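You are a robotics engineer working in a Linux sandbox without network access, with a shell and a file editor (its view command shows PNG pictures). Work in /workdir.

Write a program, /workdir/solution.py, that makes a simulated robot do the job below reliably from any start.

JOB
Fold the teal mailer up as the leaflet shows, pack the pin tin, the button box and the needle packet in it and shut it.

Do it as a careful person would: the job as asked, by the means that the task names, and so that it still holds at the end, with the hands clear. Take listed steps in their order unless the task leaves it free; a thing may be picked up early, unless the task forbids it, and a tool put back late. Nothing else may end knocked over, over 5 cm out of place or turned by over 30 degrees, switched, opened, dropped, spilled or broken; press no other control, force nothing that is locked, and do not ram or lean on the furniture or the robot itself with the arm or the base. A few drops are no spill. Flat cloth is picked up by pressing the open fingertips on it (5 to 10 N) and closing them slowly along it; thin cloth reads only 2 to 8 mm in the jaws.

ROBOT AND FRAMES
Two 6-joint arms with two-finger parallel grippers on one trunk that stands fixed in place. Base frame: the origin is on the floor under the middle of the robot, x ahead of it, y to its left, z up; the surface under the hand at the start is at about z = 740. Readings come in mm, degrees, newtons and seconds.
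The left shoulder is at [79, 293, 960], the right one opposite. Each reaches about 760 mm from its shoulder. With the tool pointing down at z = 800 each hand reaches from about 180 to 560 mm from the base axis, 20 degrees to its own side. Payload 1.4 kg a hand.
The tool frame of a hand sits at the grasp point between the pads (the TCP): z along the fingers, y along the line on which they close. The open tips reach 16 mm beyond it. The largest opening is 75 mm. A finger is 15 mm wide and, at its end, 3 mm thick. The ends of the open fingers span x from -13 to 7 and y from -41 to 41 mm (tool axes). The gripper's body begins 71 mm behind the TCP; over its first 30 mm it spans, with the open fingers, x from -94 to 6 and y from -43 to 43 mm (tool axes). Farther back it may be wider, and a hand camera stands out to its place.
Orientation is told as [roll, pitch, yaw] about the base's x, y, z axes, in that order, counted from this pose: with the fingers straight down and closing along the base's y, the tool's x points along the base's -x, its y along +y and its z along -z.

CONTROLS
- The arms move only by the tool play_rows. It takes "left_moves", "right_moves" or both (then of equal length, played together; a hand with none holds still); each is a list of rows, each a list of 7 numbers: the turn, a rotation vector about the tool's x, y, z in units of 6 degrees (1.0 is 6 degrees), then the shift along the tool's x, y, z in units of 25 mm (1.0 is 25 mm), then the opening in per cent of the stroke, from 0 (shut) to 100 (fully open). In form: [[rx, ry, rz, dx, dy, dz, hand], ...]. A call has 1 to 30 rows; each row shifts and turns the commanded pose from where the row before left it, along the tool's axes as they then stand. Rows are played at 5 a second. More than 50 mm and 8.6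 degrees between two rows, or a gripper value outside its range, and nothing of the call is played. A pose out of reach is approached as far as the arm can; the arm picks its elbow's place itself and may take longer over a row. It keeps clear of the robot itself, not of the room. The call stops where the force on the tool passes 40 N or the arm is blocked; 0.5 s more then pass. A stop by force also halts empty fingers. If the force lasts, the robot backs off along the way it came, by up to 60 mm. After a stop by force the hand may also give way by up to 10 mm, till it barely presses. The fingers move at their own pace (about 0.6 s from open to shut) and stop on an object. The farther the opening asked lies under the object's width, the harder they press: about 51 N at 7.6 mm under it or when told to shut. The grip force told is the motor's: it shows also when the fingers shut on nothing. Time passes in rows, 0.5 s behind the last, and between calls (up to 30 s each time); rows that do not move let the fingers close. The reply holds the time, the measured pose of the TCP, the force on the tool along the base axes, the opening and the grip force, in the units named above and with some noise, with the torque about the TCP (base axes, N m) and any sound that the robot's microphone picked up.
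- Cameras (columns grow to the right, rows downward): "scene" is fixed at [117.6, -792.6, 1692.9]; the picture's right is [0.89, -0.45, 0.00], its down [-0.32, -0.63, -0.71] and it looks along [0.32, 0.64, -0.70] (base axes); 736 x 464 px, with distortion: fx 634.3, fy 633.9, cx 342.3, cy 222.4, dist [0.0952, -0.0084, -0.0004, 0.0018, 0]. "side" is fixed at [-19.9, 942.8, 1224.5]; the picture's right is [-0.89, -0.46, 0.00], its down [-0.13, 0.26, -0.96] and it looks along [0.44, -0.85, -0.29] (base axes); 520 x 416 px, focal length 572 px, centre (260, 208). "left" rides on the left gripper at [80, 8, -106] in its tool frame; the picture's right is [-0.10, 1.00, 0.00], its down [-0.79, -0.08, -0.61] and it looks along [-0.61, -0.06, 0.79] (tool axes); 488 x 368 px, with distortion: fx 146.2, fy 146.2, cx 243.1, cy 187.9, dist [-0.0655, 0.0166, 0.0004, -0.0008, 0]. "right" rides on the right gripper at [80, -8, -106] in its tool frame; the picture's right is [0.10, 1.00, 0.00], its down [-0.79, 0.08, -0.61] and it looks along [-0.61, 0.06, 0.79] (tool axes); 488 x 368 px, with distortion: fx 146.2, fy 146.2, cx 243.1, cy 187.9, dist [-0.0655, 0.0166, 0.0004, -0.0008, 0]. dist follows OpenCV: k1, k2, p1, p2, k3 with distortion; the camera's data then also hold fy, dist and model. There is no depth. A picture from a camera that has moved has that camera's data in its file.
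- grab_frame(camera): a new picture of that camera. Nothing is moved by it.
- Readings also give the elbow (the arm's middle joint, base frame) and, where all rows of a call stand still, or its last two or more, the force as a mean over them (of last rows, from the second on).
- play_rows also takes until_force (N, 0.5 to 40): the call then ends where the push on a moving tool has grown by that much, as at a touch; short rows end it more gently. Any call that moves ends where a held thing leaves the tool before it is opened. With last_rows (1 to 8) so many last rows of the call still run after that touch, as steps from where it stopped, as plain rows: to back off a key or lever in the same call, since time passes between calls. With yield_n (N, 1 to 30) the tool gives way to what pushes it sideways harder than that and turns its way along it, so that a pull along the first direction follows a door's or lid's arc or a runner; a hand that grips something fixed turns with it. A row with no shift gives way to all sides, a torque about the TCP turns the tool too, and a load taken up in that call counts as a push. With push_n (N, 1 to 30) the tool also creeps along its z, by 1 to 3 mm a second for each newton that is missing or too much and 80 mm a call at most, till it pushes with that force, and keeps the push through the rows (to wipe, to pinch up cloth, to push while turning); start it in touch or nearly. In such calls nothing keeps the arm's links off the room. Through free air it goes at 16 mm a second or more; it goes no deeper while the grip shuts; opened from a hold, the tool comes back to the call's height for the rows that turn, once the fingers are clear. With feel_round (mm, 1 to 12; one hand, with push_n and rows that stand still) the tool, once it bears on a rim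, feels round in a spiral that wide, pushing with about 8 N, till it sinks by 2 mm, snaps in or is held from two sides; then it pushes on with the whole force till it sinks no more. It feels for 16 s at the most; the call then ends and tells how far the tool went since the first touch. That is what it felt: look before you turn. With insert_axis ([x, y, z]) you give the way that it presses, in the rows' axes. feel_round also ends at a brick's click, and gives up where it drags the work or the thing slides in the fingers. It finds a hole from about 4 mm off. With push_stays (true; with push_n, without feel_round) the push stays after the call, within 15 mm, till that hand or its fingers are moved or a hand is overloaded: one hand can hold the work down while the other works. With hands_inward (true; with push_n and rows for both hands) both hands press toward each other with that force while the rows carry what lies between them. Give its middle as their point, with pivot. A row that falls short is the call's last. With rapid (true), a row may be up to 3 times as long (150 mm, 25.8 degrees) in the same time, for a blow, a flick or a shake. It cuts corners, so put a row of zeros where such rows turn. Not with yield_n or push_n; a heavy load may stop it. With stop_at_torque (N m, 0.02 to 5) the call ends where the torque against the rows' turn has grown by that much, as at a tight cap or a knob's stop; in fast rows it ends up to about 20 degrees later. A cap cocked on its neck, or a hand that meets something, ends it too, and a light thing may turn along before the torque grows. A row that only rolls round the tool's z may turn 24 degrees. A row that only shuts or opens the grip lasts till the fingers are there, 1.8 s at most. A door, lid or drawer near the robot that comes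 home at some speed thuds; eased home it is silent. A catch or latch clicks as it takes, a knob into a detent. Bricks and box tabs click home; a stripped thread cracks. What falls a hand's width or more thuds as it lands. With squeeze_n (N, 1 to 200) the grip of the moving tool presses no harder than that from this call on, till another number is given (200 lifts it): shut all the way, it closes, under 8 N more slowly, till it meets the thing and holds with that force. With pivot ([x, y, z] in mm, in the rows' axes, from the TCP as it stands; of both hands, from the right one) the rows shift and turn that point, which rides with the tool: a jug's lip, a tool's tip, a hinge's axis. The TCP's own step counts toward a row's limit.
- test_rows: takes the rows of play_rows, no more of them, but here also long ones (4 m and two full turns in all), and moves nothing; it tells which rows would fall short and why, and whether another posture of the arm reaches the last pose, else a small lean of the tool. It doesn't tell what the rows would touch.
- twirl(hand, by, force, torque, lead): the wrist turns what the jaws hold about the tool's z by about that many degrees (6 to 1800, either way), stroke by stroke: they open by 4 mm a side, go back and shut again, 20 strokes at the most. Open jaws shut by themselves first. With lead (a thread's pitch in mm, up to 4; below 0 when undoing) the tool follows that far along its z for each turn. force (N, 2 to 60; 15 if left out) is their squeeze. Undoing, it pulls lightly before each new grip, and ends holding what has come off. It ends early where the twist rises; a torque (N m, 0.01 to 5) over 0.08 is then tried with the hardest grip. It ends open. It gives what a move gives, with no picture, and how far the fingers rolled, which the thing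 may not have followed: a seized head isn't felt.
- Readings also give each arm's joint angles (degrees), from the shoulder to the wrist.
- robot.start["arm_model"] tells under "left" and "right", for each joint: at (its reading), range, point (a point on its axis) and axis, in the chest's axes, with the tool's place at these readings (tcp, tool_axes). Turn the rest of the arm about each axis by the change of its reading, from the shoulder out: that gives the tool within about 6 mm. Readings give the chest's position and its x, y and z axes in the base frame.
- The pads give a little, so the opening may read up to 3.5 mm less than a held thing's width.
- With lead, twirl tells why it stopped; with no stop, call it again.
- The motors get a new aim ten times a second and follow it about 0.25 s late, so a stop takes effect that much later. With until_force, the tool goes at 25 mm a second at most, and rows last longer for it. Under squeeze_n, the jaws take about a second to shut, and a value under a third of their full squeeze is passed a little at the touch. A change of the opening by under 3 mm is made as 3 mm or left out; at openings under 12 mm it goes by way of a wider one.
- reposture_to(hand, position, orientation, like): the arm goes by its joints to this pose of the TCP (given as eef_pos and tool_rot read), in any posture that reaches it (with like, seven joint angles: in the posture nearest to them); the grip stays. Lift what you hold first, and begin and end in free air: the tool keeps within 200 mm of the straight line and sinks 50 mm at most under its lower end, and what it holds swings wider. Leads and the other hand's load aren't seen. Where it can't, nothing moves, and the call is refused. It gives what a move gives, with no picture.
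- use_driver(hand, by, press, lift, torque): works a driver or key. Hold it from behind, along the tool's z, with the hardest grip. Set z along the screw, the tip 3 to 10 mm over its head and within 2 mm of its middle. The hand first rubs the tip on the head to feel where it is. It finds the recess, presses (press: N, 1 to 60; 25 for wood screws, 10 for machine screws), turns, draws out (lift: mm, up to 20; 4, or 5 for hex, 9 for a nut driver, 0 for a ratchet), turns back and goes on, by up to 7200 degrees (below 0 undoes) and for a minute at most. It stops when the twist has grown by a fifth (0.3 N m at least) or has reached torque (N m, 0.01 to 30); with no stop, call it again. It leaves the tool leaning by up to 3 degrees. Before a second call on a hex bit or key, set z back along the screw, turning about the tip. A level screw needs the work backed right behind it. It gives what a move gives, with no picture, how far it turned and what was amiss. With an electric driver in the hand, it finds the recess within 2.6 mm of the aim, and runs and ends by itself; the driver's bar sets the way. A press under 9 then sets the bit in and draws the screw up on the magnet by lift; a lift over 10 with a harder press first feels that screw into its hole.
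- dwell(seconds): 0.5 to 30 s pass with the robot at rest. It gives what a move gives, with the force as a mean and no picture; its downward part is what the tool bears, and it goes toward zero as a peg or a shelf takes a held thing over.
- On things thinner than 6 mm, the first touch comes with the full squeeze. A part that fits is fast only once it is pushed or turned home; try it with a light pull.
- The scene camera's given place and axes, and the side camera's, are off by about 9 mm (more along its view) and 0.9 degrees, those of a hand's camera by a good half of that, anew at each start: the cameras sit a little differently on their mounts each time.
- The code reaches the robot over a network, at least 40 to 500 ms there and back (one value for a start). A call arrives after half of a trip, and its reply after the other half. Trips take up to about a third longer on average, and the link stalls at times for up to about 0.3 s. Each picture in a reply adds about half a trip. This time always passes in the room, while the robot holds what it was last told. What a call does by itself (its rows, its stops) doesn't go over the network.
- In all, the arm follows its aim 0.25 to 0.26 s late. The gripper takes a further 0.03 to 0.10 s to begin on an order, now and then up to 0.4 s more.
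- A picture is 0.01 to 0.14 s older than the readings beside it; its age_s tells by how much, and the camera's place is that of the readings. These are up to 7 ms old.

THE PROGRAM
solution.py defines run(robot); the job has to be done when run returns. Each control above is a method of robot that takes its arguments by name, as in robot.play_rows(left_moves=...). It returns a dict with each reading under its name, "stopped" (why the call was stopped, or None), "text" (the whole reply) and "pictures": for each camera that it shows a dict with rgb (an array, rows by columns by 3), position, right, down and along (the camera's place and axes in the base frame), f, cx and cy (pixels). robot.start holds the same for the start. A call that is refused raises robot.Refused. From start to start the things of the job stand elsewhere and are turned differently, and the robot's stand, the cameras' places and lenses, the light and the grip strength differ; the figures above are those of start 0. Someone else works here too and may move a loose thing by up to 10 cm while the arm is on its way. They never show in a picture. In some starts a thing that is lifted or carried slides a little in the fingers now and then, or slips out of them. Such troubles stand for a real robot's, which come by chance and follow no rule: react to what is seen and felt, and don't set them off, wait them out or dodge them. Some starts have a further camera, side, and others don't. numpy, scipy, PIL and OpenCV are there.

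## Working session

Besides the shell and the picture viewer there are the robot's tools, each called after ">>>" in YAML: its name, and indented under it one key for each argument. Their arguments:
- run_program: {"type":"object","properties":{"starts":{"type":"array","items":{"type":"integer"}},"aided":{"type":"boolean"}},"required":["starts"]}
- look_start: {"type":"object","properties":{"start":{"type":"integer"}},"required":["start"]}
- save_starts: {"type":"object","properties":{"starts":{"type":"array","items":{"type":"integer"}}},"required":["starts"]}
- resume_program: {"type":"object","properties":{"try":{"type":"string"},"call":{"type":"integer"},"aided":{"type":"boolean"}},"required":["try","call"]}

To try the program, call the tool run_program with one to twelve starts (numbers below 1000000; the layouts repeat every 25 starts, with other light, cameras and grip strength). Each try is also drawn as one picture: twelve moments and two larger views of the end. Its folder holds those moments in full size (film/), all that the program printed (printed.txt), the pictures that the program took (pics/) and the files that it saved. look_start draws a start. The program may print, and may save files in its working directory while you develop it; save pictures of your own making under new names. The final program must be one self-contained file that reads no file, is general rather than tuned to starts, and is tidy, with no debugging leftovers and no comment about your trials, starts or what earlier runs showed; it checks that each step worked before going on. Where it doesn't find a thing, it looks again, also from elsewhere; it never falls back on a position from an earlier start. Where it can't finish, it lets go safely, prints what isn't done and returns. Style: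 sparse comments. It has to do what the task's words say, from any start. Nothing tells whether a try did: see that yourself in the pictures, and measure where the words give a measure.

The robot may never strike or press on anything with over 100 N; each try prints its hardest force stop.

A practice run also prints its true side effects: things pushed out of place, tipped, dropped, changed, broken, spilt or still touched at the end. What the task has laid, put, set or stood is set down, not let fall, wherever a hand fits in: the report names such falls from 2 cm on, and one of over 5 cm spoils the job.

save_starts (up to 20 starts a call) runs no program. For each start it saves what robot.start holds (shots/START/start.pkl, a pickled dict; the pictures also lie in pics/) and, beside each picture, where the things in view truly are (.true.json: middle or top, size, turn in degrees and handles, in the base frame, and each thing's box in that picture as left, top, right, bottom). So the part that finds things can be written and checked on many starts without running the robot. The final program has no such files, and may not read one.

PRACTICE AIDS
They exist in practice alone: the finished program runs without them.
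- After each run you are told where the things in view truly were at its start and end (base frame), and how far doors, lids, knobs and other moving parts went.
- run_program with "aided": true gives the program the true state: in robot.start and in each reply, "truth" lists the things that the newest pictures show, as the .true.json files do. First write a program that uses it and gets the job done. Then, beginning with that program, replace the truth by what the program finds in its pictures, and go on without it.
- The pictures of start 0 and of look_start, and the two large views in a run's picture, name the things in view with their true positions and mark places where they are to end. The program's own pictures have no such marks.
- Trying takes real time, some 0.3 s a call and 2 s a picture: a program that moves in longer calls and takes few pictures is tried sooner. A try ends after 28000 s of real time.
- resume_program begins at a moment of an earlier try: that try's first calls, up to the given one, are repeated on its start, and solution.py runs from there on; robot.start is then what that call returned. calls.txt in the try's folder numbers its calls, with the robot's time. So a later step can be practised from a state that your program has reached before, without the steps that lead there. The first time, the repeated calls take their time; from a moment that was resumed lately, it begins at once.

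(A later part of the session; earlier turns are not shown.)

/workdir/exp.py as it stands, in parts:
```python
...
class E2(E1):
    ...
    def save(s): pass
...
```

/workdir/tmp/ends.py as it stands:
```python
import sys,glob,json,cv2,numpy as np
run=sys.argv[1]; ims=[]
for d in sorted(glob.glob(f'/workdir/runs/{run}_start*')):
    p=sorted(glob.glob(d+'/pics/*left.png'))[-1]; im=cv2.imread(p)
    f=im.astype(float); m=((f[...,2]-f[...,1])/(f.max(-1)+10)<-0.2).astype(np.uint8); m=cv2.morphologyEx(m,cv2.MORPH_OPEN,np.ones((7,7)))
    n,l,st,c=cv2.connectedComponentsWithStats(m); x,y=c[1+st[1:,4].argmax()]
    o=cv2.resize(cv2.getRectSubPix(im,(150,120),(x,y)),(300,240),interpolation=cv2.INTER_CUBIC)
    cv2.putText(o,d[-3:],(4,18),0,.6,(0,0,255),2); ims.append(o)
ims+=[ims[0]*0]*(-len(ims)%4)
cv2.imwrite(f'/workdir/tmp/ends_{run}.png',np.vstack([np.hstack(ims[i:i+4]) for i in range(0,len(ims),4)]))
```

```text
truly, parts that move: teal mailer front wall turns from 90 (shut) to 0 (open) degrees: 0 at the start, 0 to 145.6 on the way, 89.1 at the end; teal mailer left front ear turns from 90 (shut) to 0 (open) degrees: -0 at the start, -26 to 156.2 on the way, 89.4 at the end; teal mailer left outer wall turns from 90 (shut) to 0 (open) degrees: -0 at the start, -0.1 to 90.5 on the way, 89.5 at the end; teal mailer right front ear turns from 90 (shut) to 0 (open) degrees: -0 at the start, -26 to 151.6 on the way, 89.4 at the end; teal mailer left inner wall turns from 90 (shut) to 0 (open) degrees: -0 at the start, -0 to 110.9 on the way, 88.2 at the end; teal mailer back wall turns from 90 (shut) to 0 (open) degrees: -0 at the start, -0.1 to 158 on the way, 91.3 at the end; teal mailer right outer wall turns from 90 (shut) to 0 (open) degrees: -0 at the start, -0 to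 90.5 on the way, 89.5 at the end; teal mailer left wall top turns from 90 (shut) to 0 (open) degrees: -0 at the start, -0.2 to 99.1 on the way, 90.9 at the end
Could not put the needle packet aside: the fingers do not hold the needle packet.
The mailer is folded, packed and shut.

start 214: the program ran to its end; ended at 1219 s after 508 calls; force stops 0; side effects: none; picture: runs/103_start214/film.png
truly, at the start (base frame, mm): teal mailer middle [503.0, -93.0, 741.0], turned 42.0 degrees; pin tin middle [673.0, 245.0, 748.0], turned 175.0 degrees; teal mailer inside top [500.0, -90.0, 743.0], turned 42.0 degrees; button box middle [468.0, 155.0, 748.0], turned 175.0 degrees; needle packet middle [606.0, 157.0, 748.0], turned -99.0 degrees; teal mailer tuck flap middle [360.0, 68.0, 741.0], turned to -0.0 degrees (shut 90.0, open 0.0); teal mailer right lid wing middle [470.0, 75.0, 741.0], turned to 0.0 degrees (shut 90.0, open 0.0); teal mailer lid middle [405.0, 17.0, 741.0], turned to -0.0 degrees (shut 90.0, open 0.0); teal mailer left back ear middle [384.0, -102.0, 741.0], turned to 0.0 degrees (shut 90.0, open 0.0); teal mailer left lid wing middle [341.0, -41.0, 741.0], turned to 0.0 degrees (shut 90.0, open 0.0); teal mailer left inner wall middle [378.0, -203.0, 741.0], turned to -0.0 degrees (shut 90.0, open 0.0); teal mailer left wall top middle [401.0, -184.0, 741.0], turned to -0.0 degrees (shut 90.0, open 0.0); teal mailer left outer wall middle [424.0, -163.0, 741.0], turned to -0.0 degrees (shut 90.0, open 0.0); teal mailer right back ear middle [525.0, 25.0, 741.0], turned to 0.0 degrees (shut 90.0, open 0.0); teal mailer back wall middle [453.0, -37.0, 741.0], turned to -0.0 degrees (shut 90.0, open 0.0); teal mailer left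 front ear middle [480.0, -210.0, 741.0], turned to -0.0 degrees (shut 90.0, open 0.0)
truly, at the end (base frame, mm): teal mailer middle [389.0, 15.0, 741.0], turned 104.0 degrees; pin tin middle [415.0, -7.0, 751.0], turned 103.0 degrees; teal mailer inside top [385.0, 14.0, 743.0], turned 104.0 degrees; button box middle [404.0, 47.0, 751.0], turned 103.0 degrees; needle packet middle [367.0, 11.0, 751.0], turned 103.0 degrees; ribbon reel middle [404.0, -445.0, 778.0], turned 0.0 degrees; ribbon reel middle [458.0, -445.0, 778.0], turned 0.0 degrees; teal mailer right wall top middle [372.0, 88.0, 797.0], turned to 90.1 degrees (shut 90.0, open 0.0); teal mailer right outer wall middle [371.0, 91.0, 769.0], turned to 89.5 degrees (shut 90.0, open 0.0); teal mailer right front ear middle [398.0, 94.0, 768.0], turned to 89.4 degrees (shut 90.0, open 0.0); teal mailer right inner wall middle [372.0, 84.0, 770.0], turned to 89.2 degrees (shut 90.0, open 0.0); teal mailer right back ear middle [346.0, 82.0, 767.0], turned to 89.4 degrees (shut 90.0, open 0.0); teal mailer right lid wing middle [373.0, 79.0, 775.0], turned to 93.7 degrees (shut 90.0, open 0.0); ribbon reel middle [512.0, -445.0, 778.0], turned 0.0 degrees; reel holder middle [512.0, -445.0, 747.0], turned 0.0 degrees; ribbon reel middle [566.0, -445.0, 778.0], turned 0.0 degrees
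truly, parts that move: teal mailer tuck flap turns from 90 (shut) to 0 (open) degrees: -0 at the start, -18.9 to 140.8 on the way, 88.8 at the end; teal mailer right lid wing turns from 90 (shut) to 0 (open) degrees: 0 at the start, 0 to 157.8 on the way, 93.7 at the end; teal mailer lid turns from 90 (shut) to 0 (open) degrees: -0 at the start, -94.9 to 91.5 on the way, 90.7 at the end; teal mailer left back ear turns from 90 (shut) to 0 (open) degrees: 0 at the start, -60.2 to 147.4 on the way, 89.4 at the end; teal mailer left lid wing turns from 90 (shut) to 0 (open) degrees: 0 at the start, -0.9 to 157 on the way, 93.3 at the end; teal mailer left inner wall turns from 90 (shut) to 0 (open) degrees: -0 at the start, -0 to 111.6 on the way, 87.3 at the end; teal mailer left wall top turns from 90 (shut) to 0 (open) degrees: -0 at the start, -0.4 to 99.3 on the way, 91.9 at the end; teal mailer left outer wall turns from 90 (shut) to 0 (open) degrees: -0 at the start, -0 to 90.5 on the way, 89.5 at the end
Could not put the needle packet aside: the needle packet has been moved.
The mailer is folded, packed and shut.

start 215: the program ran to its end; ended at 1373 s after 499 calls; force stops 0; side effects: none; picture: runs/103_start215/film.png
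truly, at the start (base frame, mm): teal mailer middle [461.0, -130.0, 741.0], turned 13.0 degrees; pin tin middle [376.0, 130.0, 748.0], turned -20.0 degrees; teal mailer inside top [460.0, -126.0, 743.0], turned 13.0 degrees; button box middle [630.0, 22.0, 748.0], turned -40.0 degrees; needle packet middle [526.0, 126.0, 748.0], turned -74.0 degrees; teal mailer left wall top middle [327.0, -161.0, 741.0], turned to -0.0 degrees (shut 90.0, open 0.0); teal mailer left outer wall middle [358.0, -154.0, 741.0], turned to -0.0 degrees (shut 90.0, open 0.0); teal mailer left front ear middle [385.0, -222.0, 741.0], turned to -0.0 degrees (shut 90.0, open 0.0); teal mailer left inner wall middle [298.0, -168.0, 741.0], turned to -0.0 degrees (shut 90.0, open 0.0); teal mailer tuck flap middle [412.0, 79.0, 741.0], turned to -0.0 degrees (shut 90.0, open 0.0); teal mailer left back ear middle [352.0, -81.0, 741.0], turned to 0.0 degrees (shut 90.0, open 0.0); teal mailer front wall middle [477.0, -202.0, 741.0], turned to 0.0 degrees (shut 90.0, open 0.0); teal mailer left lid wing middle [343.0, -7.0, 741.0], turned to 0.0 degrees (shut 90.0, open 0.0); teal mailer lid middle [427.0, 12.0, 741.0], turned to -0.0 degrees (shut 90.0, open 0.0); teal mailer back wall middle [444.0, -58.0, 741.0], turned to -0.0 degrees (shut 90.0, open 0.0); teal mailer right lid wing middle [512.0, 32.0, 741.0], turned to 0.0 degrees (shut 90.0, open 0.0)
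truly, at the end (base frame, mm): teal mailer middle [382.0, -55.0, 741.0], turned 107.0 degrees; pin tin middle [411.0, -79.0, 751.0], turned -79.0 degrees; teal mailer inside top [378.0, -56.0, 743.0], turned 107.0 degrees; button box middle [395.0, -25.0, 751.0], turned -73.0 degrees; needle packet middle [360.0, -62.0, 751.0], turned -73.0 degrees; ribbon reel middle [354.0, -545.0, 778.0], turned 0.0 degrees; ribbon reel middle [408.0, -545.0, 778.0], turned 0.0 degrees; teal mailer right wall top middle [360.0, 17.0, 796.0], turned to 92.0 degrees (shut 90.0, open 0.0); teal mailer right outer wall middle [359.0, 21.0, 769.0], turned to 89.5 degrees (shut 90.0, open 0.0); teal mailer right front ear middle [386.0, 25.0, 768.0], turned to 89.4 degrees (shut 90.0, open 0.0); teal mailer right inner wall middle [362.0, 14.0, 770.0], turned to 87.3 degrees (shut 90.0, open 0.0); ribbon reel middle [462.0, -545.0, 778.0], turned 0.0 degrees; teal mailer right lid wing middle [362.0, 8.0, 775.0], turned to 93.7 degrees (shut 90.0, open 0.0); teal mailer right back ear middle [336.0, 10.0, 767.0], turned to 89.4 degrees (shut 90.0, open 0.0); reel holder middle [462.0, -545.0, 747.0], turned 0.0 degrees; ribbon reel middle [516.0, -545.0, 778.0], turned 0.0 degrees
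truly, parts that move: teal mailer left wall top turns from 90 (shut) to 0 (open) degrees: -0 at the start, -0 to 99.1 on the way, 92.7 at the end; teal mailer left outer wall turns from 90 (shut) to 0 (open) degrees: -0 at the start, -0 to 90.5 on the way, 89.5 at the end; teal mailer left front ear turns from 90 (shut) to 0 (open) degrees: -0 at the start, -24.5 to 159.2 on the way, 89.4 at the end; teal mailer left inner wall turns from 90 (shut) to 0 (open) degrees: -0 at the start, -0 to 109.5 on the way, 86.5 at the end; teal mailer tuck flap turns from 90 (shut) to 0 (open) degrees: -0 at the start, -18.9 to 140.1 on the way, 88.7 at the end; teal mailer left back ear turns from 90 (shut) to 0 (open) degrees: 0 at the start, -62.7 to 151 on the way, 89.4 at the end; teal mailer front wall turns from 90 (shut) to 0 (open) degrees: 0 at the start, 0 to 145.1 on the way, 89.1 at the end; teal mailer left lid wing turns from 90 (shut) to 0 (open) degrees: 0 at the start, -1.1 to 158.2 on the way, 93.9 at the end
The mailer is folded, packed and shut.

start 216: the program ran to its end; ended at 1300 s after 503 calls; force stops 0; side effects: none; picture: runs/103_start216/film.png
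truly, at the start (base frame, mm): teal mailer middle [381.0, -85.0, 741.0], turned -96.0 degrees; pin tin middle [453.0, 193.0, 748.0], turned 127.0 degrees; teal mailer inside top [385.0, -85.0, 743.0], turned -96.0 degrees; button box middle [558.0, 167.0, 748.0], turned -42.0 degrees; needle packet middle [563.0, 77.0, 748.0], turned 71.0 degrees; teal mailer front wall middle [308.0, -77.0, 741.0], turned to -0.0 degrees (shut 90.0, open 0.0); teal mailer right front ear middle [299.0, -172.0, 741.0], turned to -0.0 degrees (shut 90.0, open 0.0); teal mailer right outer wall middle [370.0, -190.0, 741.0], turned to -0.0 degrees (shut 90.0, open 0.0); teal mailer right wall top middle [367.0, -221.0, 741.0], turned to -0.0 degrees (shut 90.0, open 0.0); teal mailer left front ear middle [319.0, 17.0, 741.0], turned to -0.0 degrees (shut 90.0, open 0.0); teal mailer back wall middle [455.0, -92.0, 741.0], turned to -0.0 degrees (shut 90.0, open 0.0); teal mailer right inner wall middle [364.0, -251.0, 741.0], turned to -0.0 degrees (shut 90.0, open 0.0); teal mailer right back ear middle [444.0, -187.0, 741.0], turned to 0.0 degrees (shut 90.0, open 0.0); teal mailer left outer wall middle [392.0, 21.0, 741.0], turned to -0.0 degrees (shut 90.0, open 0.0); teal mailer left wall top middle [395.0, 51.0, 741.0], turned to -0.0 degrees (shut 90.0, open 0.0); teal mailer left back ear middle [463.0, 2.0, 741.0], turned to 0.0 degrees (shut 90.0, open 0.0)
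truly, at the end (base frame, mm): teal mailer middle [389.0, 18.0, 741.0], turned 105.0 degrees; pin tin middle [415.0, -5.0, 751.0], turned 106.0 degrees; teal mailer inside top [385.0, 17.0, 743.0], turned 105.0 degrees; button box middle [402.0, 52.0, 751.0], turned -75.0 degrees; needle packet middle [362.0, 19.0, 751.0], turned -75.0 degrees; ribbon reel middle [404.0, -445.0, 778.0], turned 0.0 degrees; ribbon reel middle [458.0, -445.0, 778.0], turned 0.0 degrees; teal mailer right wall top middle [369.0, 91.0, 796.0], turned to 92.0 degrees (shut 90.0, open 0.0); teal mailer right outer wall middle [368.0, 94.0, 769.0], turned to 89.5 degrees (shut 90.0, open 0.0); teal mailer right front ear middle [395.0, 98.0, 768.0], turned to 89.4 degrees (shut 90.0, open 0.0); teal mailer right inner wall middle [370.0, 87.0, 770.0], turned to 87.3 degrees (shut 90.0, open 0.0); teal mailer right lid wing middle [370.0, 81.0, 775.0], turned to 93.7 degrees (shut 90.0, open 0.0); teal mailer right back ear middle [344.0, 84.0, 767.0], turned to 89.4 degrees (shut 90.0, open 0.0); ribbon reel middle [512.0, -445.0, 778.0], turned 0.0 degrees; reel holder middle [512.0, -445.0, 747.0], turned 0.0 degrees; teal mailer lid middle [389.0, 18.0, 795.0], turned to 90.7 degrees (shut 90.0, open 0.0)
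truly, parts that move: teal mailer front wall turns from 90 (shut) to 0 (open) degrees: -0 at the start, -0.1 to 145.3 on the way, 89.1 at the end; teal mailer right front ear turns from 90 (shut) to 0 (open) degrees: -0 at the start, -25.3 to 151.3 on the way, 89.4 at the end; teal mailer right outer wall turns from 90 (shut) to 0 (open) degrees: -0 at the start, -0.5 to 90.5 on the way, 89.5 at the end; teal mailer right wall top turns from 90 (shut) to 0 (open) degrees: -0 at the start, -0 to 98 on the way, 92 at the end; teal mailer left front ear turns from 90 (shut) to 0 (open) degrees: -0 at the start, -25.3 to 155.5 on the way, 89.4 at the end; teal mailer back wall turns from 90 (shut) to 0 (open) degrees: -0 at the start, -0.1 to 153.6 on the way, 91.3 at the end; teal mailer right inner wall turns from 90 (shut) to 0 (open) degrees: -0 at the start, -0 to 109.4 on the way, 87.3 at the end; teal mailer right back ear turns from 90 (shut) to 0 (open) degrees: 0 at the start, -54.7 to 154.3 on the way, 89.4 at the end
The mailer is folded, packed and shut.

start 217: the program ran to its end; ended at 1287 s after 496 calls; force stops 0; side effects: none; picture: runs/103_start217/film.png
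truly, at the start (base frame, mm): teal mailer middle [420.0, -114.0, 741.0], turned -109.0 degrees; pin tin middle [425.0, 141.0, 748.0], turned 113.0 degrees; teal mailer inside top [424.0, -116.0, 743.0], turned -109.0 degrees; button box middle [654.0, 162.0, 748.0], turned -17.0 degrees; needle packet middle [516.0, 133.0, 748.0], turned -153.0 degrees; teal mailer front wall middle [351.0, -90.0, 741.0], turned to 0.0 degrees (shut 90.0, open 0.0); teal mailer right front ear middle [321.0, -180.0, 741.0], turned to -0.0 degrees (shut 90.0, open 0.0); teal mailer right outer wall middle [385.0, -214.0, 741.0], turned to -0.0 degrees (shut 90.0, open 0.0); teal mailer right wall top middle [375.0, -243.0, 741.0], turned to -0.0 degrees (shut 90.0, open 0.0); teal mailer left front ear middle [383.0, -1.0, 741.0], turned to -0.0 degrees (shut 90.0, open 0.0); teal mailer right inner wall middle [365.0, -272.0, 741.0], turned to -0.0 degrees (shut 90.0, open 0.0); teal mailer left outer wall middle [455.0, -14.0, 741.0], turned to -0.0 degrees (shut 90.0, open 0.0); teal mailer back wall middle [490.0, -139.0, 741.0], turned to -0.0 degrees (shut 90.0, open 0.0); teal mailer right back ear middle [457.0, -228.0, 741.0], turned to 0.0 degrees (shut 90.0, open 0.0); teal mailer left wall top middle [466.0, 15.0, 741.0], turned to -0.0 degrees (shut 90.0, open 0.0); teal mailer left back ear middle [520.0, -49.0, 741.0], turned to 0.0 degrees (shut 90.0, open 0.0)
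truly, at the end (base frame, mm): teal mailer middle [389.0, 19.0, 741.0], turned 104.0 degrees; pin tin middle [415.0, -6.0, 751.0], turned 105.0 degrees; teal mailer inside top [385.0, 18.0, 743.0], turned 104.0 degrees; button box middle [402.0, 48.0, 751.0], turned -75.0 degrees; needle packet middle [364.0, 11.0, 751.0], turned 104.0 degrees; ribbon reel middle [404.0, -445.0, 778.0], turned 0.0 degrees; ribbon reel middle [458.0, -445.0, 778.0], turned 0.0 degrees; teal mailer right wall top middle [371.0, 92.0, 796.0], turned to 92.8 degrees (shut 90.0, open 0.0); teal mailer right outer wall middle [370.0, 95.0, 769.0], turned to 89.5 degrees (shut 90.0, open 0.0); teal mailer right front ear middle [397.0, 98.0, 768.0], turned to 89.4 degrees (shut 90.0, open 0.0); teal mailer right inner wall middle [372.0, 88.0, 769.0], turned to 86.4 degrees (shut 90.0, open 0.0); teal mailer right back ear middle [346.0, 86.0, 767.0], turned to 89.4 degrees (shut 90.0, open 0.0); teal mailer right lid wing middle [372.0, 83.0, 775.0], turned to 93.7 degrees (shut 90.0, open 0.0); ribbon reel middle [512.0, -445.0, 778.0], turned 0.0 degrees; reel holder middle [512.0, -445.0, 747.0], turned 0.0 degrees; teal mailer lid middle [389.0, 19.0, 795.0], turned to 90.8 degrees (shut 90.0, open 0.0)
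truly, parts that move: teal mailer front wall turns from 90 (shut) to 0 (open) degrees: 0 at the start, 0 to 145.8 on the way, 89.1 at the end; teal mailer right front ear turns from 90 (shut) to 0 (open) degrees: -0 at the start, -26.7 to 151.5 on the way, 89.4 at the end; teal mailer right outer wall turns from 90 (shut) to 0 (open) degrees: -0 at the start, -0 to 90.5 on the way, 89.5 at the end; teal mailer right wall top turns from 90 (shut) to 0 (open) degrees: -0 at the start, -0 to 99.4 on the way, 92.8 at the end; teal mailer left front ear turns from 90 (shut) to 0 (open) degrees: -0 at the start, -26.7 to 154.8 on the way, 89.4 at the end; teal mailer right inner wall turns from 90 (shut) to 0 (open) degrees: -0 at the start, -0 to 109.4 on the way, 86.4 at the end; teal mailer left outer wall turns from 90 (shut) to 0 (open) degrees: -0 at the start, -0 to 90.5 on the way, 89.5 at the end; teal mailer back wall turns from 90 (shut) to 0 (open) degrees: -0 at the start, -0.1 to 157.5 on the way, 91.3 at the end
The mailer is folded, packed and shut.

start 218: the program ran to its end; ended at 1450 s after 534 calls; force stops 0; side effects: none; picture: runs/103_start218/film.png
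truly, at the start (base frame, mm): teal mailer middle [454.0, -100.0, 741.0], turned 57.0 degrees; pin tin middle [445.0, 192.0, 748.0], turned -56.0 degrees; teal mailer inside top [451.0, -98.0, 743.0], turned 57.0 degrees; button box middle [368.0, 147.0, 748.0], turned -75.0 degrees; needle packet middle [442.0, 105.0, 748.0], turned -87.0 degrees; teal mailer left lid wing middle [284.0, -94.0, 741.0], turned to 0.0 degrees (shut 90.0, open 0.0); teal mailer lid middle [331.0, -21.0, 741.0], turned to -0.0 degrees (shut 90.0, open 0.0); teal mailer tuck flap middle [273.0, 16.0, 741.0], turned to -0.0 degrees (shut 90.0, open 0.0); teal mailer left back ear middle [342.0, -141.0, 741.0], turned to 0.0 degrees (shut 90.0, open 0.0); teal mailer back wall middle [392.0, -60.0, 741.0], turned to -0.0 degrees (shut 90.0, open 0.0); teal mailer right lid wing middle [378.0, 52.0, 741.0], turned to 0.0 degrees (shut 90.0, open 0.0); teal mailer left outer wall middle [397.0, -189.0, 741.0], turned to -0.0 degrees (shut 90.0, open 0.0); teal mailer left wall top middle [380.0, -215.0, 741.0], turned to -0.0 degrees (shut 90.0, open 0.0); teal mailer left inner wall middle [364.0, -241.0, 741.0], turned to -0.0 degrees (shut 90.0, open 0.0); teal mailer right back ear middle [444.0, 19.0, 741.0], turned to 0.0 degrees (shut 90.0, open 0.0); teal mailer left front ear middle [464.0, -219.0, 741.0], turned to -0.0 degrees (shut 90.0, open 0.0)
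truly, at the end (base frame, mm): teal mailer middle [388.0, -31.0, 741.0], turned 106.0 degrees; pin tin middle [415.0, -57.0, 751.0], turned -75.0 degrees; teal mailer inside top [384.0, -32.0, 743.0], turned 106.0 degrees; button box middle [404.0, -3.0, 751.0], turned 105.0 degrees; needle packet middle [362.0, -35.0, 751.0], turned -77.0 degrees; ribbon reel middle [354.0, -495.0, 778.0], turned 0.0 degrees; ribbon reel middle [408.0, -495.0, 778.0], turned 0.0 degrees; ribbon reel middle [462.0, -495.0, 778.0], turned 0.0 degrees; teal mailer right wall top middle [368.0, 41.0, 796.0], turned to 91.7 degrees (shut 90.0, open 0.0); teal mailer right outer wall middle [367.0, 45.0, 769.0], turned to 89.5 degrees (shut 90.0, open 0.0); teal mailer right front ear middle [394.0, 49.0, 768.0], turned to 89.4 degrees (shut 90.0, open 0.0); reel holder middle [462.0, -495.0, 747.0], turned 0.0 degrees; teal mailer right inner wall middle [369.0, 38.0, 770.0], turned to 87.6 degrees (shut 90.0, open 0.0); teal mailer right lid wing middle [369.0, 32.0, 775.0], turned to 93.9 degrees (shut 90.0, open 0.0); teal mailer right back ear middle [343.0, 34.0, 767.0], turned to 89.4 degrees (shut 90.0, open 0.0); ribbon reel middle [516.0, -495.0, 778.0], turned 0.0 degrees
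truly, parts that move: teal mailer left lid wing turns from 90 (shut) to 0 (open) degrees: 0 at the start, -1 to 157.6 on the way, 93.6 at the end; teal mailer lid turns from 90 (shut) to 0 (open) degrees: -0 at the start, -93.1 to 91.5 on the way, 91.1 at the end; teal mailer tuck flap turns from 90 (shut) to 0 (open) degrees: -0 at the start, -18.8 to 139.7 on the way, 88.5 at the end; teal mailer left back ear turns from 90 (shut) to 0 (open) degrees: 0 at the start, -62.8 to 150.1 on the way, 89.4 at the end; teal mailer back wall turns from 90 (shut) to 0 (open) degrees: -0 at the start, -0.2 to 156 on the way, 91.3 at the end; teal mailer right lid wing turns from 90 (shut) to 0 (open) degrees: 0 at the start, -0.2 to 157.8 on the way, 93.9 at the end; teal mailer left outer wall turns from 90 (shut) to 0 (open) degrees: -0 at the start, -0.3 to 90.5 on the way, 89.5 at the end; teal mailer left wall top turns from 90 (shut) to 0 (open) degrees: -0 at the start, -0.4 to 99.1 on the way, 93.2 at the end
Could not pack the pin tin: the fingers do not hold the pin tin.
The mailer is folded, packed and shut.

start 219: the program ran to its end; ended at 1289 s after 529 calls; force stops 0; side effects: none; picture: runs/103_start219/film.png
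truly, at the start (base frame, mm): teal mailer middle [406.0, -288.0, 741.0], turned -95.0 degrees; pin tin middle [434.0, 97.0, 748.0], turned 75.0 degrees; teal mailer inside top [410.0, -289.0, 743.0], turned -95.0 degrees; button box middle [483.0, -28.0, 748.0], turned 54.0 degrees; needle packet middle [566.0, 94.0, 748.0], turned 17.0 degrees; teal mailer front wall middle [333.0, -282.0, 741.0], turned to 0.0 degrees (shut 90.0, open 0.0); teal mailer right front ear middle [326.0, -377.0, 741.0], turned to -0.0 degrees (shut 90.0, open 0.0); teal mailer right outer wall middle [398.0, -394.0, 741.0], turned to -0.0 degrees (shut 90.0, open 0.0); teal mailer right wall top middle [395.0, -425.0, 741.0], turned to -0.0 degrees (shut 90.0, open 0.0); teal mailer back wall middle [480.0, -294.0, 741.0], turned to -0.0 degrees (shut 90.0, open 0.0); teal mailer right back ear middle [471.0, -389.0, 741.0], turned to 0.0 degrees (shut 90.0, open 0.0); teal mailer right inner wall middle [393.0, -455.0, 741.0], turned to -0.0 degrees (shut 90.0, open 0.0); teal mailer left front ear middle [341.0, -188.0, 741.0], turned to -0.0 degrees (shut 90.0, open 0.0); teal mailer left outer wall middle [414.0, -183.0, 741.0], turned to -0.0 degrees (shut 90.0, open 0.0); ribbon reel middle [354.0, -545.0, 778.0], turned 0.0 degrees; teal mailer left back ear middle [486.0, -199.0, 741.0], turned to 0.0 degrees (shut 90.0, open 0.0)
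truly, at the end (base frame, mm): teal mailer middle [388.0, -61.0, 741.0], turned 105.0 degrees; pin tin middle [411.0, -83.0, 751.0], turned 106.0 degrees; teal mailer inside top [384.0, -62.0, 743.0], turned 105.0 degrees; button box middle [398.0, -30.0, 751.0], turned -74.0 degrees; needle packet middle [361.0, -68.0, 751.0], turned -74.0 degrees; ribbon reel middle [354.0, -545.0, 778.0], turned 0.0 degrees; ribbon reel middle [408.0, -545.0, 778.0], turned 0.0 degrees; teal mailer right wall top middle [368.0, 11.0, 796.0], turned to 91.1 degrees (shut 90.0, open 0.0); ribbon reel middle [462.0, -545.0, 778.0], turned 0.0 degrees; teal mailer right outer wall middle [367.0, 14.0, 769.0], turned to 89.5 degrees (shut 90.0, open 0.0); teal mailer right front ear middle [394.0, 18.0, 768.0], turned to 89.4 degrees (shut 90.0, open 0.0); teal mailer right inner wall middle [369.0, 8.0, 770.0], turned to 88.2 degrees (shut 90.0, open 0.0); teal mailer right lid wing middle [369.0, 2.0, 775.0], turned to 93.0 degrees (shut 90.0, open 0.0); teal mailer right back ear middle [343.0, 4.0, 767.0], turned to 89.4 degrees (shut 90.0, open 0.0); reel holder middle [462.0, -545.0, 747.0], turned 0.0 degrees; ribbon reel middle [516.0, -545.0, 778.0], turned 0.0 degrees
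truly, parts that move: teal mailer front wall turns from 90 (shut) to 0 (open) degrees: 0 at the start, -0.5 to 146.6 on the way, 89.1 at the end; teal mailer right front ear turns from 90 (shut) to 0 (open) degrees: -0 at the start, -27.9 to 149.5 on the way, 89.4 at the end; teal mailer right outer wall turns from 90 (shut) to 0 (open) degrees: -0 at the start, -0.1 to 90.5 on the way, 89.5 at the end; teal mailer right wall top turns from 90 (shut) to 0 (open) degrees: -0 at the start, -0 to 98.8 on the way, 91.1 at the end; teal mailer back wall turns from 90 (shut) to 0 (open) degrees: -0 at the start, -0.4 to 153.9 on the way, 91.3 at the end; teal mailer right back ear turns from 90 (shut) to 0 (open) degrees: 0 at the start, -55.8 to 152.9 on the way, 89.4 at the end; teal mailer right inner wall turns from 90 (shut) to 0 (open) degrees: -0 at the start, -0 to 111.5 on the way, 88.2 at the end; teal mailer left front ear turns from 90 (shut) to 0 (open) degrees: -0 at the start, -27.9 to 152.1 on the way, 89.4 at the end
Could not shut the lid: the lid does not stay shut.
The mailer is folded, packed and shut.
```

```bash
cd /workdir && python tmp/ends.py 103; tail -42 runs/103_start219/calls.txt | awk '{printf "%s %s %s; ", $1,$2,substr($4,1,4)}'; ls runs/103_start219/pics | grep png | tail -8 | tr '\n' ' '
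```

```text
488 1180.8 play; 489 1182.2 play; 490 1185.0 play; 491 1185.1 grab; 492 1192.5 play; 493 1194.0 play; 494 1195.6 play; 495 1197.8 play; 496 1200.7 play; 497 1202.1 play; 498 1203.7 play; 499 1205.9 play; 500 1210.0 play; 501 1214.3 play; 502 1216.3 play; 503 1218.3 play; 504 1221.4 play; 505 1224.4 play; 506 1228.0 dwel; 507 1231.5 play; 508 1231.6 grab; 509 1234.5 play; 510 1237.4 play; 511 1239.0 play; 512 1240.1 play; 513 1243.7 play; 514 1243.8 grab; 515 1246.5 play; 516 1246.6 grab; 517 1256.2 play; 518 1259.4 play; 519 1262.1 play; 520 1265.1 play; 521 1268.7 dwel; 522 1272.9 play; 523 1273.0 grab; 524 1276.6 play; 525 1276.7 grab; 526 1284.0 play; 527 1286.5 play; 528 1287.9 play; 529 1288.9 play; 527_left.png 534_left.png 546_left.png 563_left.png 570_left.png 572_left.png 579_left.png 581_left.png 
```

View /workdir/tmp/ends_103.png

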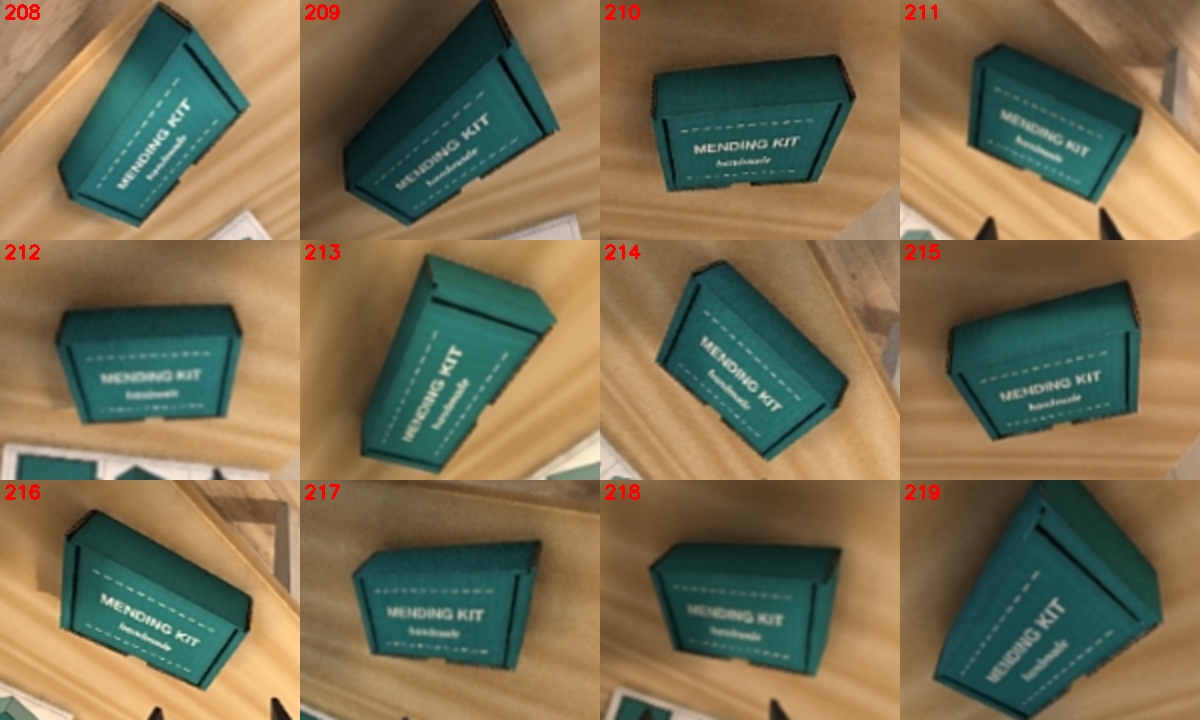

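```bash
cd /workdir && python - <<'EOF'
from PIL import Image, ImageDraw
import glob
fs=[f'runs/103_start219/pics/{n}_left.png' for n in (563,570,572,581)]
im=Image.new('RGB',(976,736))
for i,f in enumerate(fs):
    p=Image.open(f).convert('RGB'); ImageDraw.Draw(p).text((4,4),f.split('/')[-1],fill='red'); im.paste(p,(488*(i%2),368*(i//2)))
im.save('tmp/lid_219.png')
EOF
ls runs/103_start219/film | tr '\n' ' '
```

```text
00_0s.png 01_46s.png 02_105s.png 03_148s.png 04_209s.png 05_305s.png 06_422s.png 07_589s.png 08_813s.png 09_956s.png 10_1119s.png 11_1289s.png 
```

View /workdir/tmp/lid_219.png

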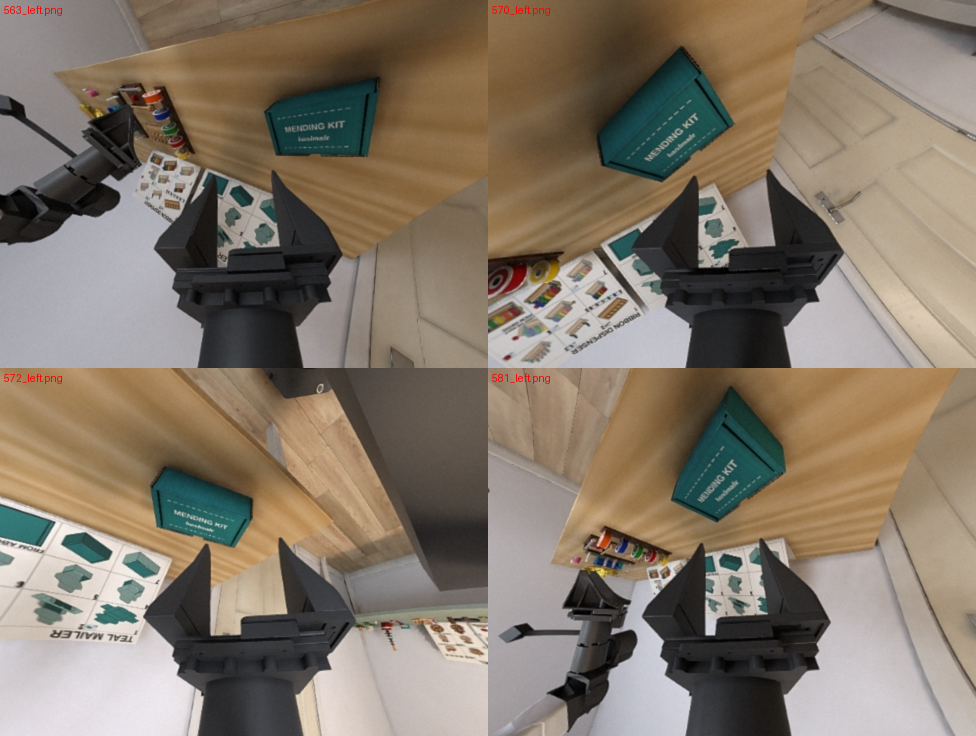

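```bash
cd /workdir && python - <<'EOF'
from PIL import Image
im=Image.open('runs/103_start219/film.png'); print(im.size)
w,h=im.size
im.crop((0,int(h*0.6),w,h)).save('tmp/end_219.png')
EOF
```

```text
(1280, 1000)
```

View /workdir/tmp/end_219.png

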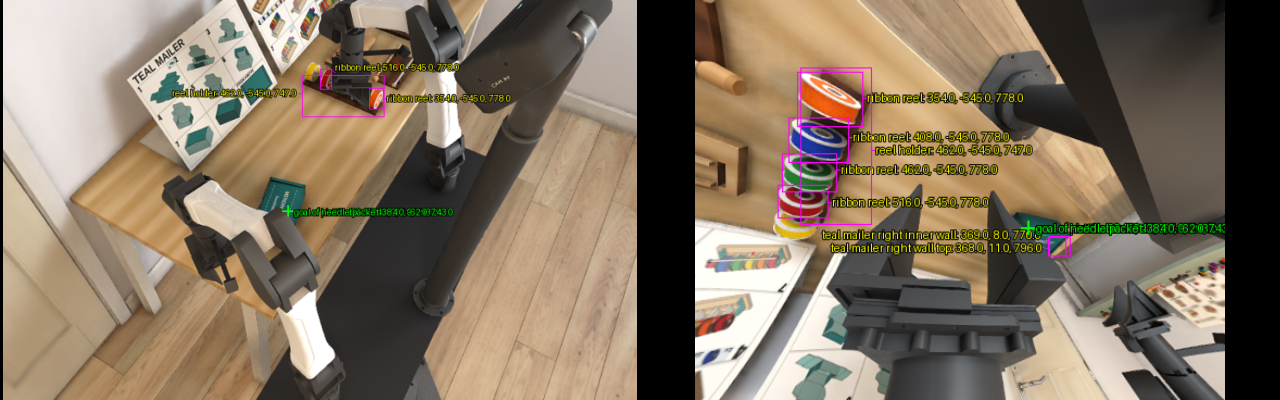

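```bash
cd /workdir && head -14 solution.py; grep -n "#" solution.py | cut -c1-150; grep -n -i -E "open\(|pickle|truth|print\(|import |trial|start [0-9]|debug|sleep" solution.py | cut -c1-130; python - <<'EOF'
import ast,re
src=open('solution.py').read(); t=ast.parse(src)
names=[n.name for n in ast.walk(t) if isinstance(n,(ast.FunctionDef,ast.ClassDef))]+[x.id for n in t.body if isinstance(n,ast.Assign) for tg in n.targets for x in ast.walk(tg) if isinstance(x,ast.Name)]
print('unused:',[n for n in set(names) if len(re.findall(r'\b'+n+r'\b',src))<2])
EOF
```

```text
"""Folds the teal mailer, packs the three items in it and shuts it.

Lengths are in mm and angles in degrees. The mailer's frame lies in the middle of its floor,
with x along the front wall and y toward the lid.
"""
import copy
import re
from contextlib import suppress
from itertools import product

import cv2
import numpy as np
from scipy.ndimage import binary_opening, minimum_filter1d
from scipy.optimize import minimize
28:# ---------------------------------------------------------------- geometry
114:# ---------------------------------------------------------------- arms
117:STIFFNESS = np.array([5, 5, 4, 0.25, 0.25, 0.2])  # N m per degree
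118:FRICTION = np.array([0.18, 0.3, 0.2, 0.35, 0.3, 0.4])  # degrees by which a joint trails its aim
119:ERROR_SPREAD = np.array([0.5, 0.5, 0.5, 3, 2, 3, 4, 4, 7, 0.4, 0.4, 0.4, 2, 2, 2, 0.4, 0.4, 0.2])  # of Arm.errors
120:ZEROED_AT = np.array([400.0, 300.0, 800.0])  # about here the readings fit whatever the joints' offsets
123:FULL_STRETCH = 508.0  # with a straighter elbow the joints' friction reads as an overload
157:        self.errors = np.zeros(18)  # joint offsets, the camera's shift and turn, the base's shift and turn
163:        self.lead, self.trim = np.zeros((2, 6))  # what the commands add against friction and against sag
266:# ---------------------------------------------------------------- shapes
439:# ---------------------------------------------------------------- vision
728:# ---------------------------------------------------------------- motion
934:# ---------------------------------------------------------------- hand poses in the mailer's frame
937:LID_REACH = 67.0  # from the lid's crease to the fingertips that hold it
998:    else:  # low on the ear, or its foot jams on the floor; slim side toward the lid's wing
1098:# ---------------------------------------------------------------- the work place
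1445:# ---------------------------------------------------------------- the job
1450:SETTING_TIME = 8  # a crease that is held so long keeps about 0.6 of its fold
6:import copy
7:import re
8:from contextlib import suppress
9:from itertools import product
11:import cv2
12:import numpy as np
13:from scipy.ndimage import binary_opening, minimum_filter1d
14:from scipy.optimize import minimize
15:from scipy.spatial import cKDTree
16:from scipy.spatial.distance import cdist
2071:                print(f"Could not {name}: {setback}.")
2081:            print("Not done: " + "; ".join(name for name, *_ in steps) + ".")
2083:            print("The mailer is folded, packed and shut.")
unused: ['run']
```

>>> run_program:
  starts: [180,220,230,255,228,234,237,243,249,245,231]

```text
start 180: the program ran to its end; ended at 1310 s after 527 calls; force stops 0; side effects: none; picture: runs/104_start180/film.png
truly, at the start (base frame, mm): teal mailer middle [399.0, -184.0, 741.0], turned -25.0 degrees; pin tin middle [296.0, 61.0, 748.0], turned -51.0 degrees; teal mailer inside top [400.0, -180.0, 743.0], turned -25.0 degrees; button box middle [286.0, -37.0, 748.0], turned -134.0 degrees; needle packet middle [382.0, 109.0, 748.0], turned 174.0 degrees; teal mailer left front ear middle [282.0, -208.0, 741.0], turned to -0.0 degrees (shut 90.0, open 0.0); teal mailer front wall middle [367.0, -250.0, 741.0], turned to 0.0 degrees (shut 90.0, open 0.0); teal mailer left outer wall middle [303.0, -138.0, 741.0], turned to -0.0 degrees (shut 90.0, open 0.0); teal mailer left wall top middle [275.0, -125.0, 741.0], turned to -0.0 degrees (shut 90.0, open 0.0); teal mailer left inner wall middle [248.0, -112.0, 741.0], turned to -0.0 degrees (shut 90.0, open 0.0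); teal mailer left back ear middle [344.0, -77.0, 741.0], turned to 0.0 degrees (shut 90.0, open 0.0); teal mailer back wall middle [430.0, -117.0, 741.0], turned to -0.0 degrees (shut 90.0, open 0.0); teal mailer right front ear middle [453.0, -290.0, 741.0], turned to -0.0 degrees (shut 90.0, open 0.0); teal mailer left lid wing middle [383.0, -14.0, 741.0], turned to 0.0 degrees (shut 90.0, open 0.0); teal mailer right outer wall middle [494.0, -229.0, 741.0], turned to -0.0 degrees (shut 90.0, open 0.0); teal mailer right back ear middle [515.0, -159.0, 741.0], turned to 0.0 degrees (shut 90.0, open 0.0)
truly, at the end (base frame, mm): teal mailer middle [376.0, -67.0, 741.0], turned 111.0 degrees; pin tin middle [404.0, -86.0, 751.0], turned -70.0 degrees; teal mailer inside top [372.0, -68.0, 743.0], turned 111.0 degrees; button box middle [386.0, -33.0, 751.0], turned -69.0 degrees; needle packet middle [351.0, -76.0, 751.0], turned 110.0 degrees; ribbon reel middle [358.0, -545.0, 778.0], turned 0.0 degrees; ribbon reel middle [304.0, -545.0, 778.0], turned 0.0 degrees; ribbon reel middle [412.0, -545.0, 778.0], turned 0.0 degrees; teal mailer right wall top middle [349.0, 4.0, 796.0], turned to 92.6 degrees (shut 90.0, open 0.0); reel holder middle [412.0, -545.0, 747.0], turned 0.0 degrees; ribbon reel middle [466.0, -545.0, 778.0], turned 0.0 degrees; teal mailer right front ear middle [374.0, 13.0, 768.0], turned to 89.4 degrees (shut 90.0, open 0.0); teal mailer right outer wall middle [348.0, 7.0, 769.0], turned to 89.5 degrees (shut 90.0, open 0.0); teal mailer right inner wall middle [350.0, 0.0, 770.0], turned to 86.6 degrees (shut 90.0, open 0.0); teal mailer right lid wing middle [351.0, -6.0, 775.0], turned to 93.5 degrees (shut 90.0, open 0.0);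 teal mailer right back ear middle [325.0, -6.0, 767.0], turned to 89.4 degrees (shut 90.0, open 0.0)
truly, parts that move: teal mailer left front ear turns from 90 (shut) to 0 (open) degrees: -0 at the start, -30.4 to 154.3 on the way, 89.4 at the end; teal mailer front wall turns from 90 (shut) to 0 (open) degrees: 0 at the start, 0 to 147.4 on the way, 89.1 at the end; teal mailer left outer wall turns from 90 (shut) to 0 (open) degrees: -0 at the start, -0.1 to 90.5 on the way, 89.5 at the end; teal mailer left wall top turns from 90 (shut) to 0 (open) degrees: -0 at the start, -0 to 98.9 on the way, 92.4 at the end; teal mailer left inner wall turns from 90 (shut) to 0 (open) degrees: -0 at the start, -0 to 110.3 on the way, 86.8 at the end; teal mailer left back ear turns from 90 (shut) to 0 (open) degrees: 0 at the start, -66.1 to 152.6 on the way, 89.4 at the end; teal mailer back wall turns from 90 (shut) to 0 (open) degrees: -0 at the start, -0.2 to 157.1 on the way, 91.4 at the end; teal mailer right front ear turns from 90 (shut) to 0 (open) degrees: -0 at the start, -30.4 to 153.4 on the way, 89.4 at the end
The mailer is folded, packed and shut.

start 220: the program ran to its end; ended at 1145 s after 482 calls; force stops 0; side effects: none; picture: runs/104_start220/film.png
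truly, at the start (base frame, mm): teal mailer middle [470.0, -203.0, 741.0], turned -172.0 degrees; pin tin middle [488.0, 73.0, 748.0], turned -140.0 degrees; teal mailer inside top [470.0, -207.0, 743.0], turned -172.0 degrees; button box middle [402.0, -15.0, 748.0], turned 167.0 degrees; needle packet middle [607.0, -18.0, 748.0], turned 140.0 degrees; teal mailer right outer wall middle [365.0, -217.0, 741.0], turned to -0.0 degrees (shut 90.0, open 0.0); teal mailer right wall top middle [334.0, -222.0, 741.0], turned to -0.0 degrees (shut 90.0, open 0.0); teal mailer right back ear middle [385.0, -288.0, 741.0], turned to 0.0 degrees (shut 90.0, open 0.0); teal mailer right inner wall middle [304.0, -226.0, 741.0], turned to -0.0 degrees (shut 90.0, open 0.0); teal mailer right front ear middle [366.0, -144.0, 741.0], turned to -0.0 degrees (shut 90.0, open 0.0); teal mailer back wall middle [480.0, -277.0, 741.0], turned to -0.0 degrees (shut 90.0, open 0.0); teal mailer right lid wing middle [404.0, -360.0, 741.0], turned to 0.0 degrees (shut 90.0, open 0.0); teal mailer front wall middle [460.0, -130.0, 741.0], turned to 0.0 degrees (shut 90.0, open 0.0); teal mailer lid middle [489.0, -348.0, 741.0], turned to -0.0 degrees (shut 90.0, open 0.0); teal mailer left back ear middle [574.0, -262.0, 741.0], turned to 0.0 degrees (shut 90.0, open 0.0); teal mailer left outer wall middle [575.0, -189.0, 741.0], turned to -0.0 degrees (shut 90.0, open 0.0)
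truly, at the end (base frame, mm): teal mailer middle [375.0, -72.0, 741.0], turned 110.0 degrees; pin tin middle [403.0, -91.0, 751.0], turned 108.0 degrees; teal mailer inside top [372.0, -73.0, 743.0], turned 110.0 degrees; button box middle [387.0, -39.0, 751.0], turned 109.0 degrees; needle packet middle [353.0, -83.0, 751.0], turned 108.0 degrees; teal mailer right wall top middle [350.0, -1.0, 796.0], turned to 91.8 degrees (shut 90.0, open 0.0); ribbon reel middle [354.0, -595.0, 778.0], turned 0.0 degrees; teal mailer right outer wall middle [349.0, 2.0, 769.0], turned to 89.5 degrees (shut 90.0, open 0.0); ribbon reel middle [408.0, -595.0, 778.0], turned 0.0 degrees; teal mailer right front ear middle [375.0, 8.0, 768.0], turned to 89.4 degrees (shut 90.0, open 0.0); teal mailer right inner wall middle [351.0, -4.0, 770.0], turned to 87.4 degrees (shut 90.0, open 0.0); teal mailer right lid wing middle [352.0, -10.0, 775.0], turned to 94.4 degrees (shut 90.0, open 0.0); teal mailer right back ear middle [326.0, -10.0, 767.0], turned to 89.4 degrees (shut 90.0, open 0.0); ribbon reel middle [462.0, -595.0, 778.0], turned 0.0 degrees; teal mailer lid middle [375.0, -72.0, 795.0], turned to 90.9 degrees (shut 90.0, open 0.0); reel holder middle [462.0, -595.0, 747.0], turned 0.0 degrees
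truly, parts that move: teal mailer right outer wall turns from 90 (shut) to 0 (open) degrees: -0 at the start, -0.1 to 90.5 on the way, 89.5 at the end; teal mailer right wall top turns from 90 (shut) to 0 (open) degrees: -0 at the start, -0 to 98.9 on the way, 91.8 at the end; teal mailer right back ear turns from 90 (shut) to 0 (open) degrees: 0 at the start, -58.4 to 147.4 on the way, 89.4 at the end; teal mailer right inner wall turns from 90 (shut) to 0 (open) degrees: -0 at the start, -0 to 111.3 on the way, 87.4 at the end; teal mailer right front ear turns from 90 (shut) to 0 (open) degrees: -0 at the start, -19.1 to 153.1 on the way, 89.4 at the end; teal mailer back wall turns from 90 (shut) to 0 (open) degrees: -0 at the start, -0.1 to 154.7 on the way, 91.3 at the end; teal mailer right lid wing turns from 90 (shut) to 0 (open) degrees: 0 at the start, 0 to 158.9 on the way, 94.4 at the end; teal mailer front wall turns from 90 (shut) to 0 (open) degrees: 0 at the start, -0.3 to 143.1 on the way, 89.1 at the end
The mailer is folded, packed and shut.

start 230: the program ran to its end; ended at 1258 s after 524 calls; force stops 0; side effects: none; picture: runs/104_start230/film.png
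truly, at the start (base frame, mm): teal mailer middle [399.0, -184.0, 741.0], turned -25.0 degrees; pin tin middle [296.0, 61.0, 748.0], turned -51.0 degrees; teal mailer inside top [400.0, -180.0, 743.0], turned -25.0 degrees; button box middle [286.0, -37.0, 748.0], turned -134.0 degrees; needle packet middle [382.0, 109.0, 748.0], turned 174.0 degrees; teal mailer left front ear middle [282.0, -208.0, 741.0], turned to -0.0 degrees (shut 90.0, open 0.0); teal mailer front wall middle [367.0, -250.0, 741.0], turned to 0.0 degrees (shut 90.0, open 0.0); teal mailer left outer wall middle [303.0, -138.0, 741.0], turned to -0.0 degrees (shut 90.0, open 0.0); teal mailer left wall top middle [275.0, -125.0, 741.0], turned to -0.0 degrees (shut 90.0, open 0.0); teal mailer left lid wing middle [383.0, -14.0, 741.0], turned to 0.0 degrees (shut 90.0, open 0.0); teal mailer left inner wall middle [248.0, -112.0, 741.0], turned to -0.0 degrees (shut 90.0, open 0.0); teal mailer left back ear middle [344.0, -77.0, 741.0], turned to 0.0 degrees (shut 90.0, open 0.0); teal mailer back wall middle [430.0, -117.0, 741.0], turned to -0.0 degrees (shut 90.0, open 0.0); teal mailer right front ear middle [453.0, -290.0, 741.0], turned to -0.0 degrees (shut 90.0, open 0.0); teal mailer right outer wall middle [494.0, -229.0, 741.0], turned to -0.0 degrees (shut 90.0, open 0.0); teal mailer right back ear middle [515.0, -159.0, 741.0], turned to 0.0 degrees (shut 90.0, open 0.0)
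truly, at the end (base frame, mm): teal mailer middle [375.0, -53.0, 741.0], turned 106.0 degrees; pin tin middle [402.0, -74.0, 751.0], turned -73.0 degrees; teal mailer inside top [371.0, -54.0, 743.0], turned 106.0 degrees; button box middle [389.0, -20.0, 751.0], turned -74.0 degrees; needle packet middle [353.0, -60.0, 751.0], turned 105.0 degrees; ribbon reel middle [358.0, -545.0, 778.0], turned 0.0 degrees; ribbon reel middle [304.0, -545.0, 778.0], turned 0.0 degrees; ribbon reel middle [412.0, -545.0, 778.0], turned 0.0 degrees; teal mailer right wall top middle [355.0, 20.0, 796.0], turned to 92.5 degrees (shut 90.0, open 0.0); teal mailer right outer wall middle [354.0, 23.0, 769.0], turned to 89.5 degrees (shut 90.0, open 0.0); teal mailer right front ear middle [381.0, 27.0, 768.0], turned to 89.4 degrees (shut 90.0, open 0.0); reel holder middle [412.0, -545.0, 747.0], turned 0.0 degrees; teal mailer right inner wall middle [356.0, 16.0, 770.0], turned to 86.8 degrees (shut 90.0, open 0.0); ribbon reel middle [466.0, -545.0, 778.0], turned 0.0 degrees; teal mailer right lid wing middle [356.0, 10.0, 775.0], turned to 94.1 degrees (shut 90.0, open 0.0); teal mailer right back ear middle [330.0, 13.0, 767.0], turned to 89.4 degrees (shut 90.0, open 0.0)
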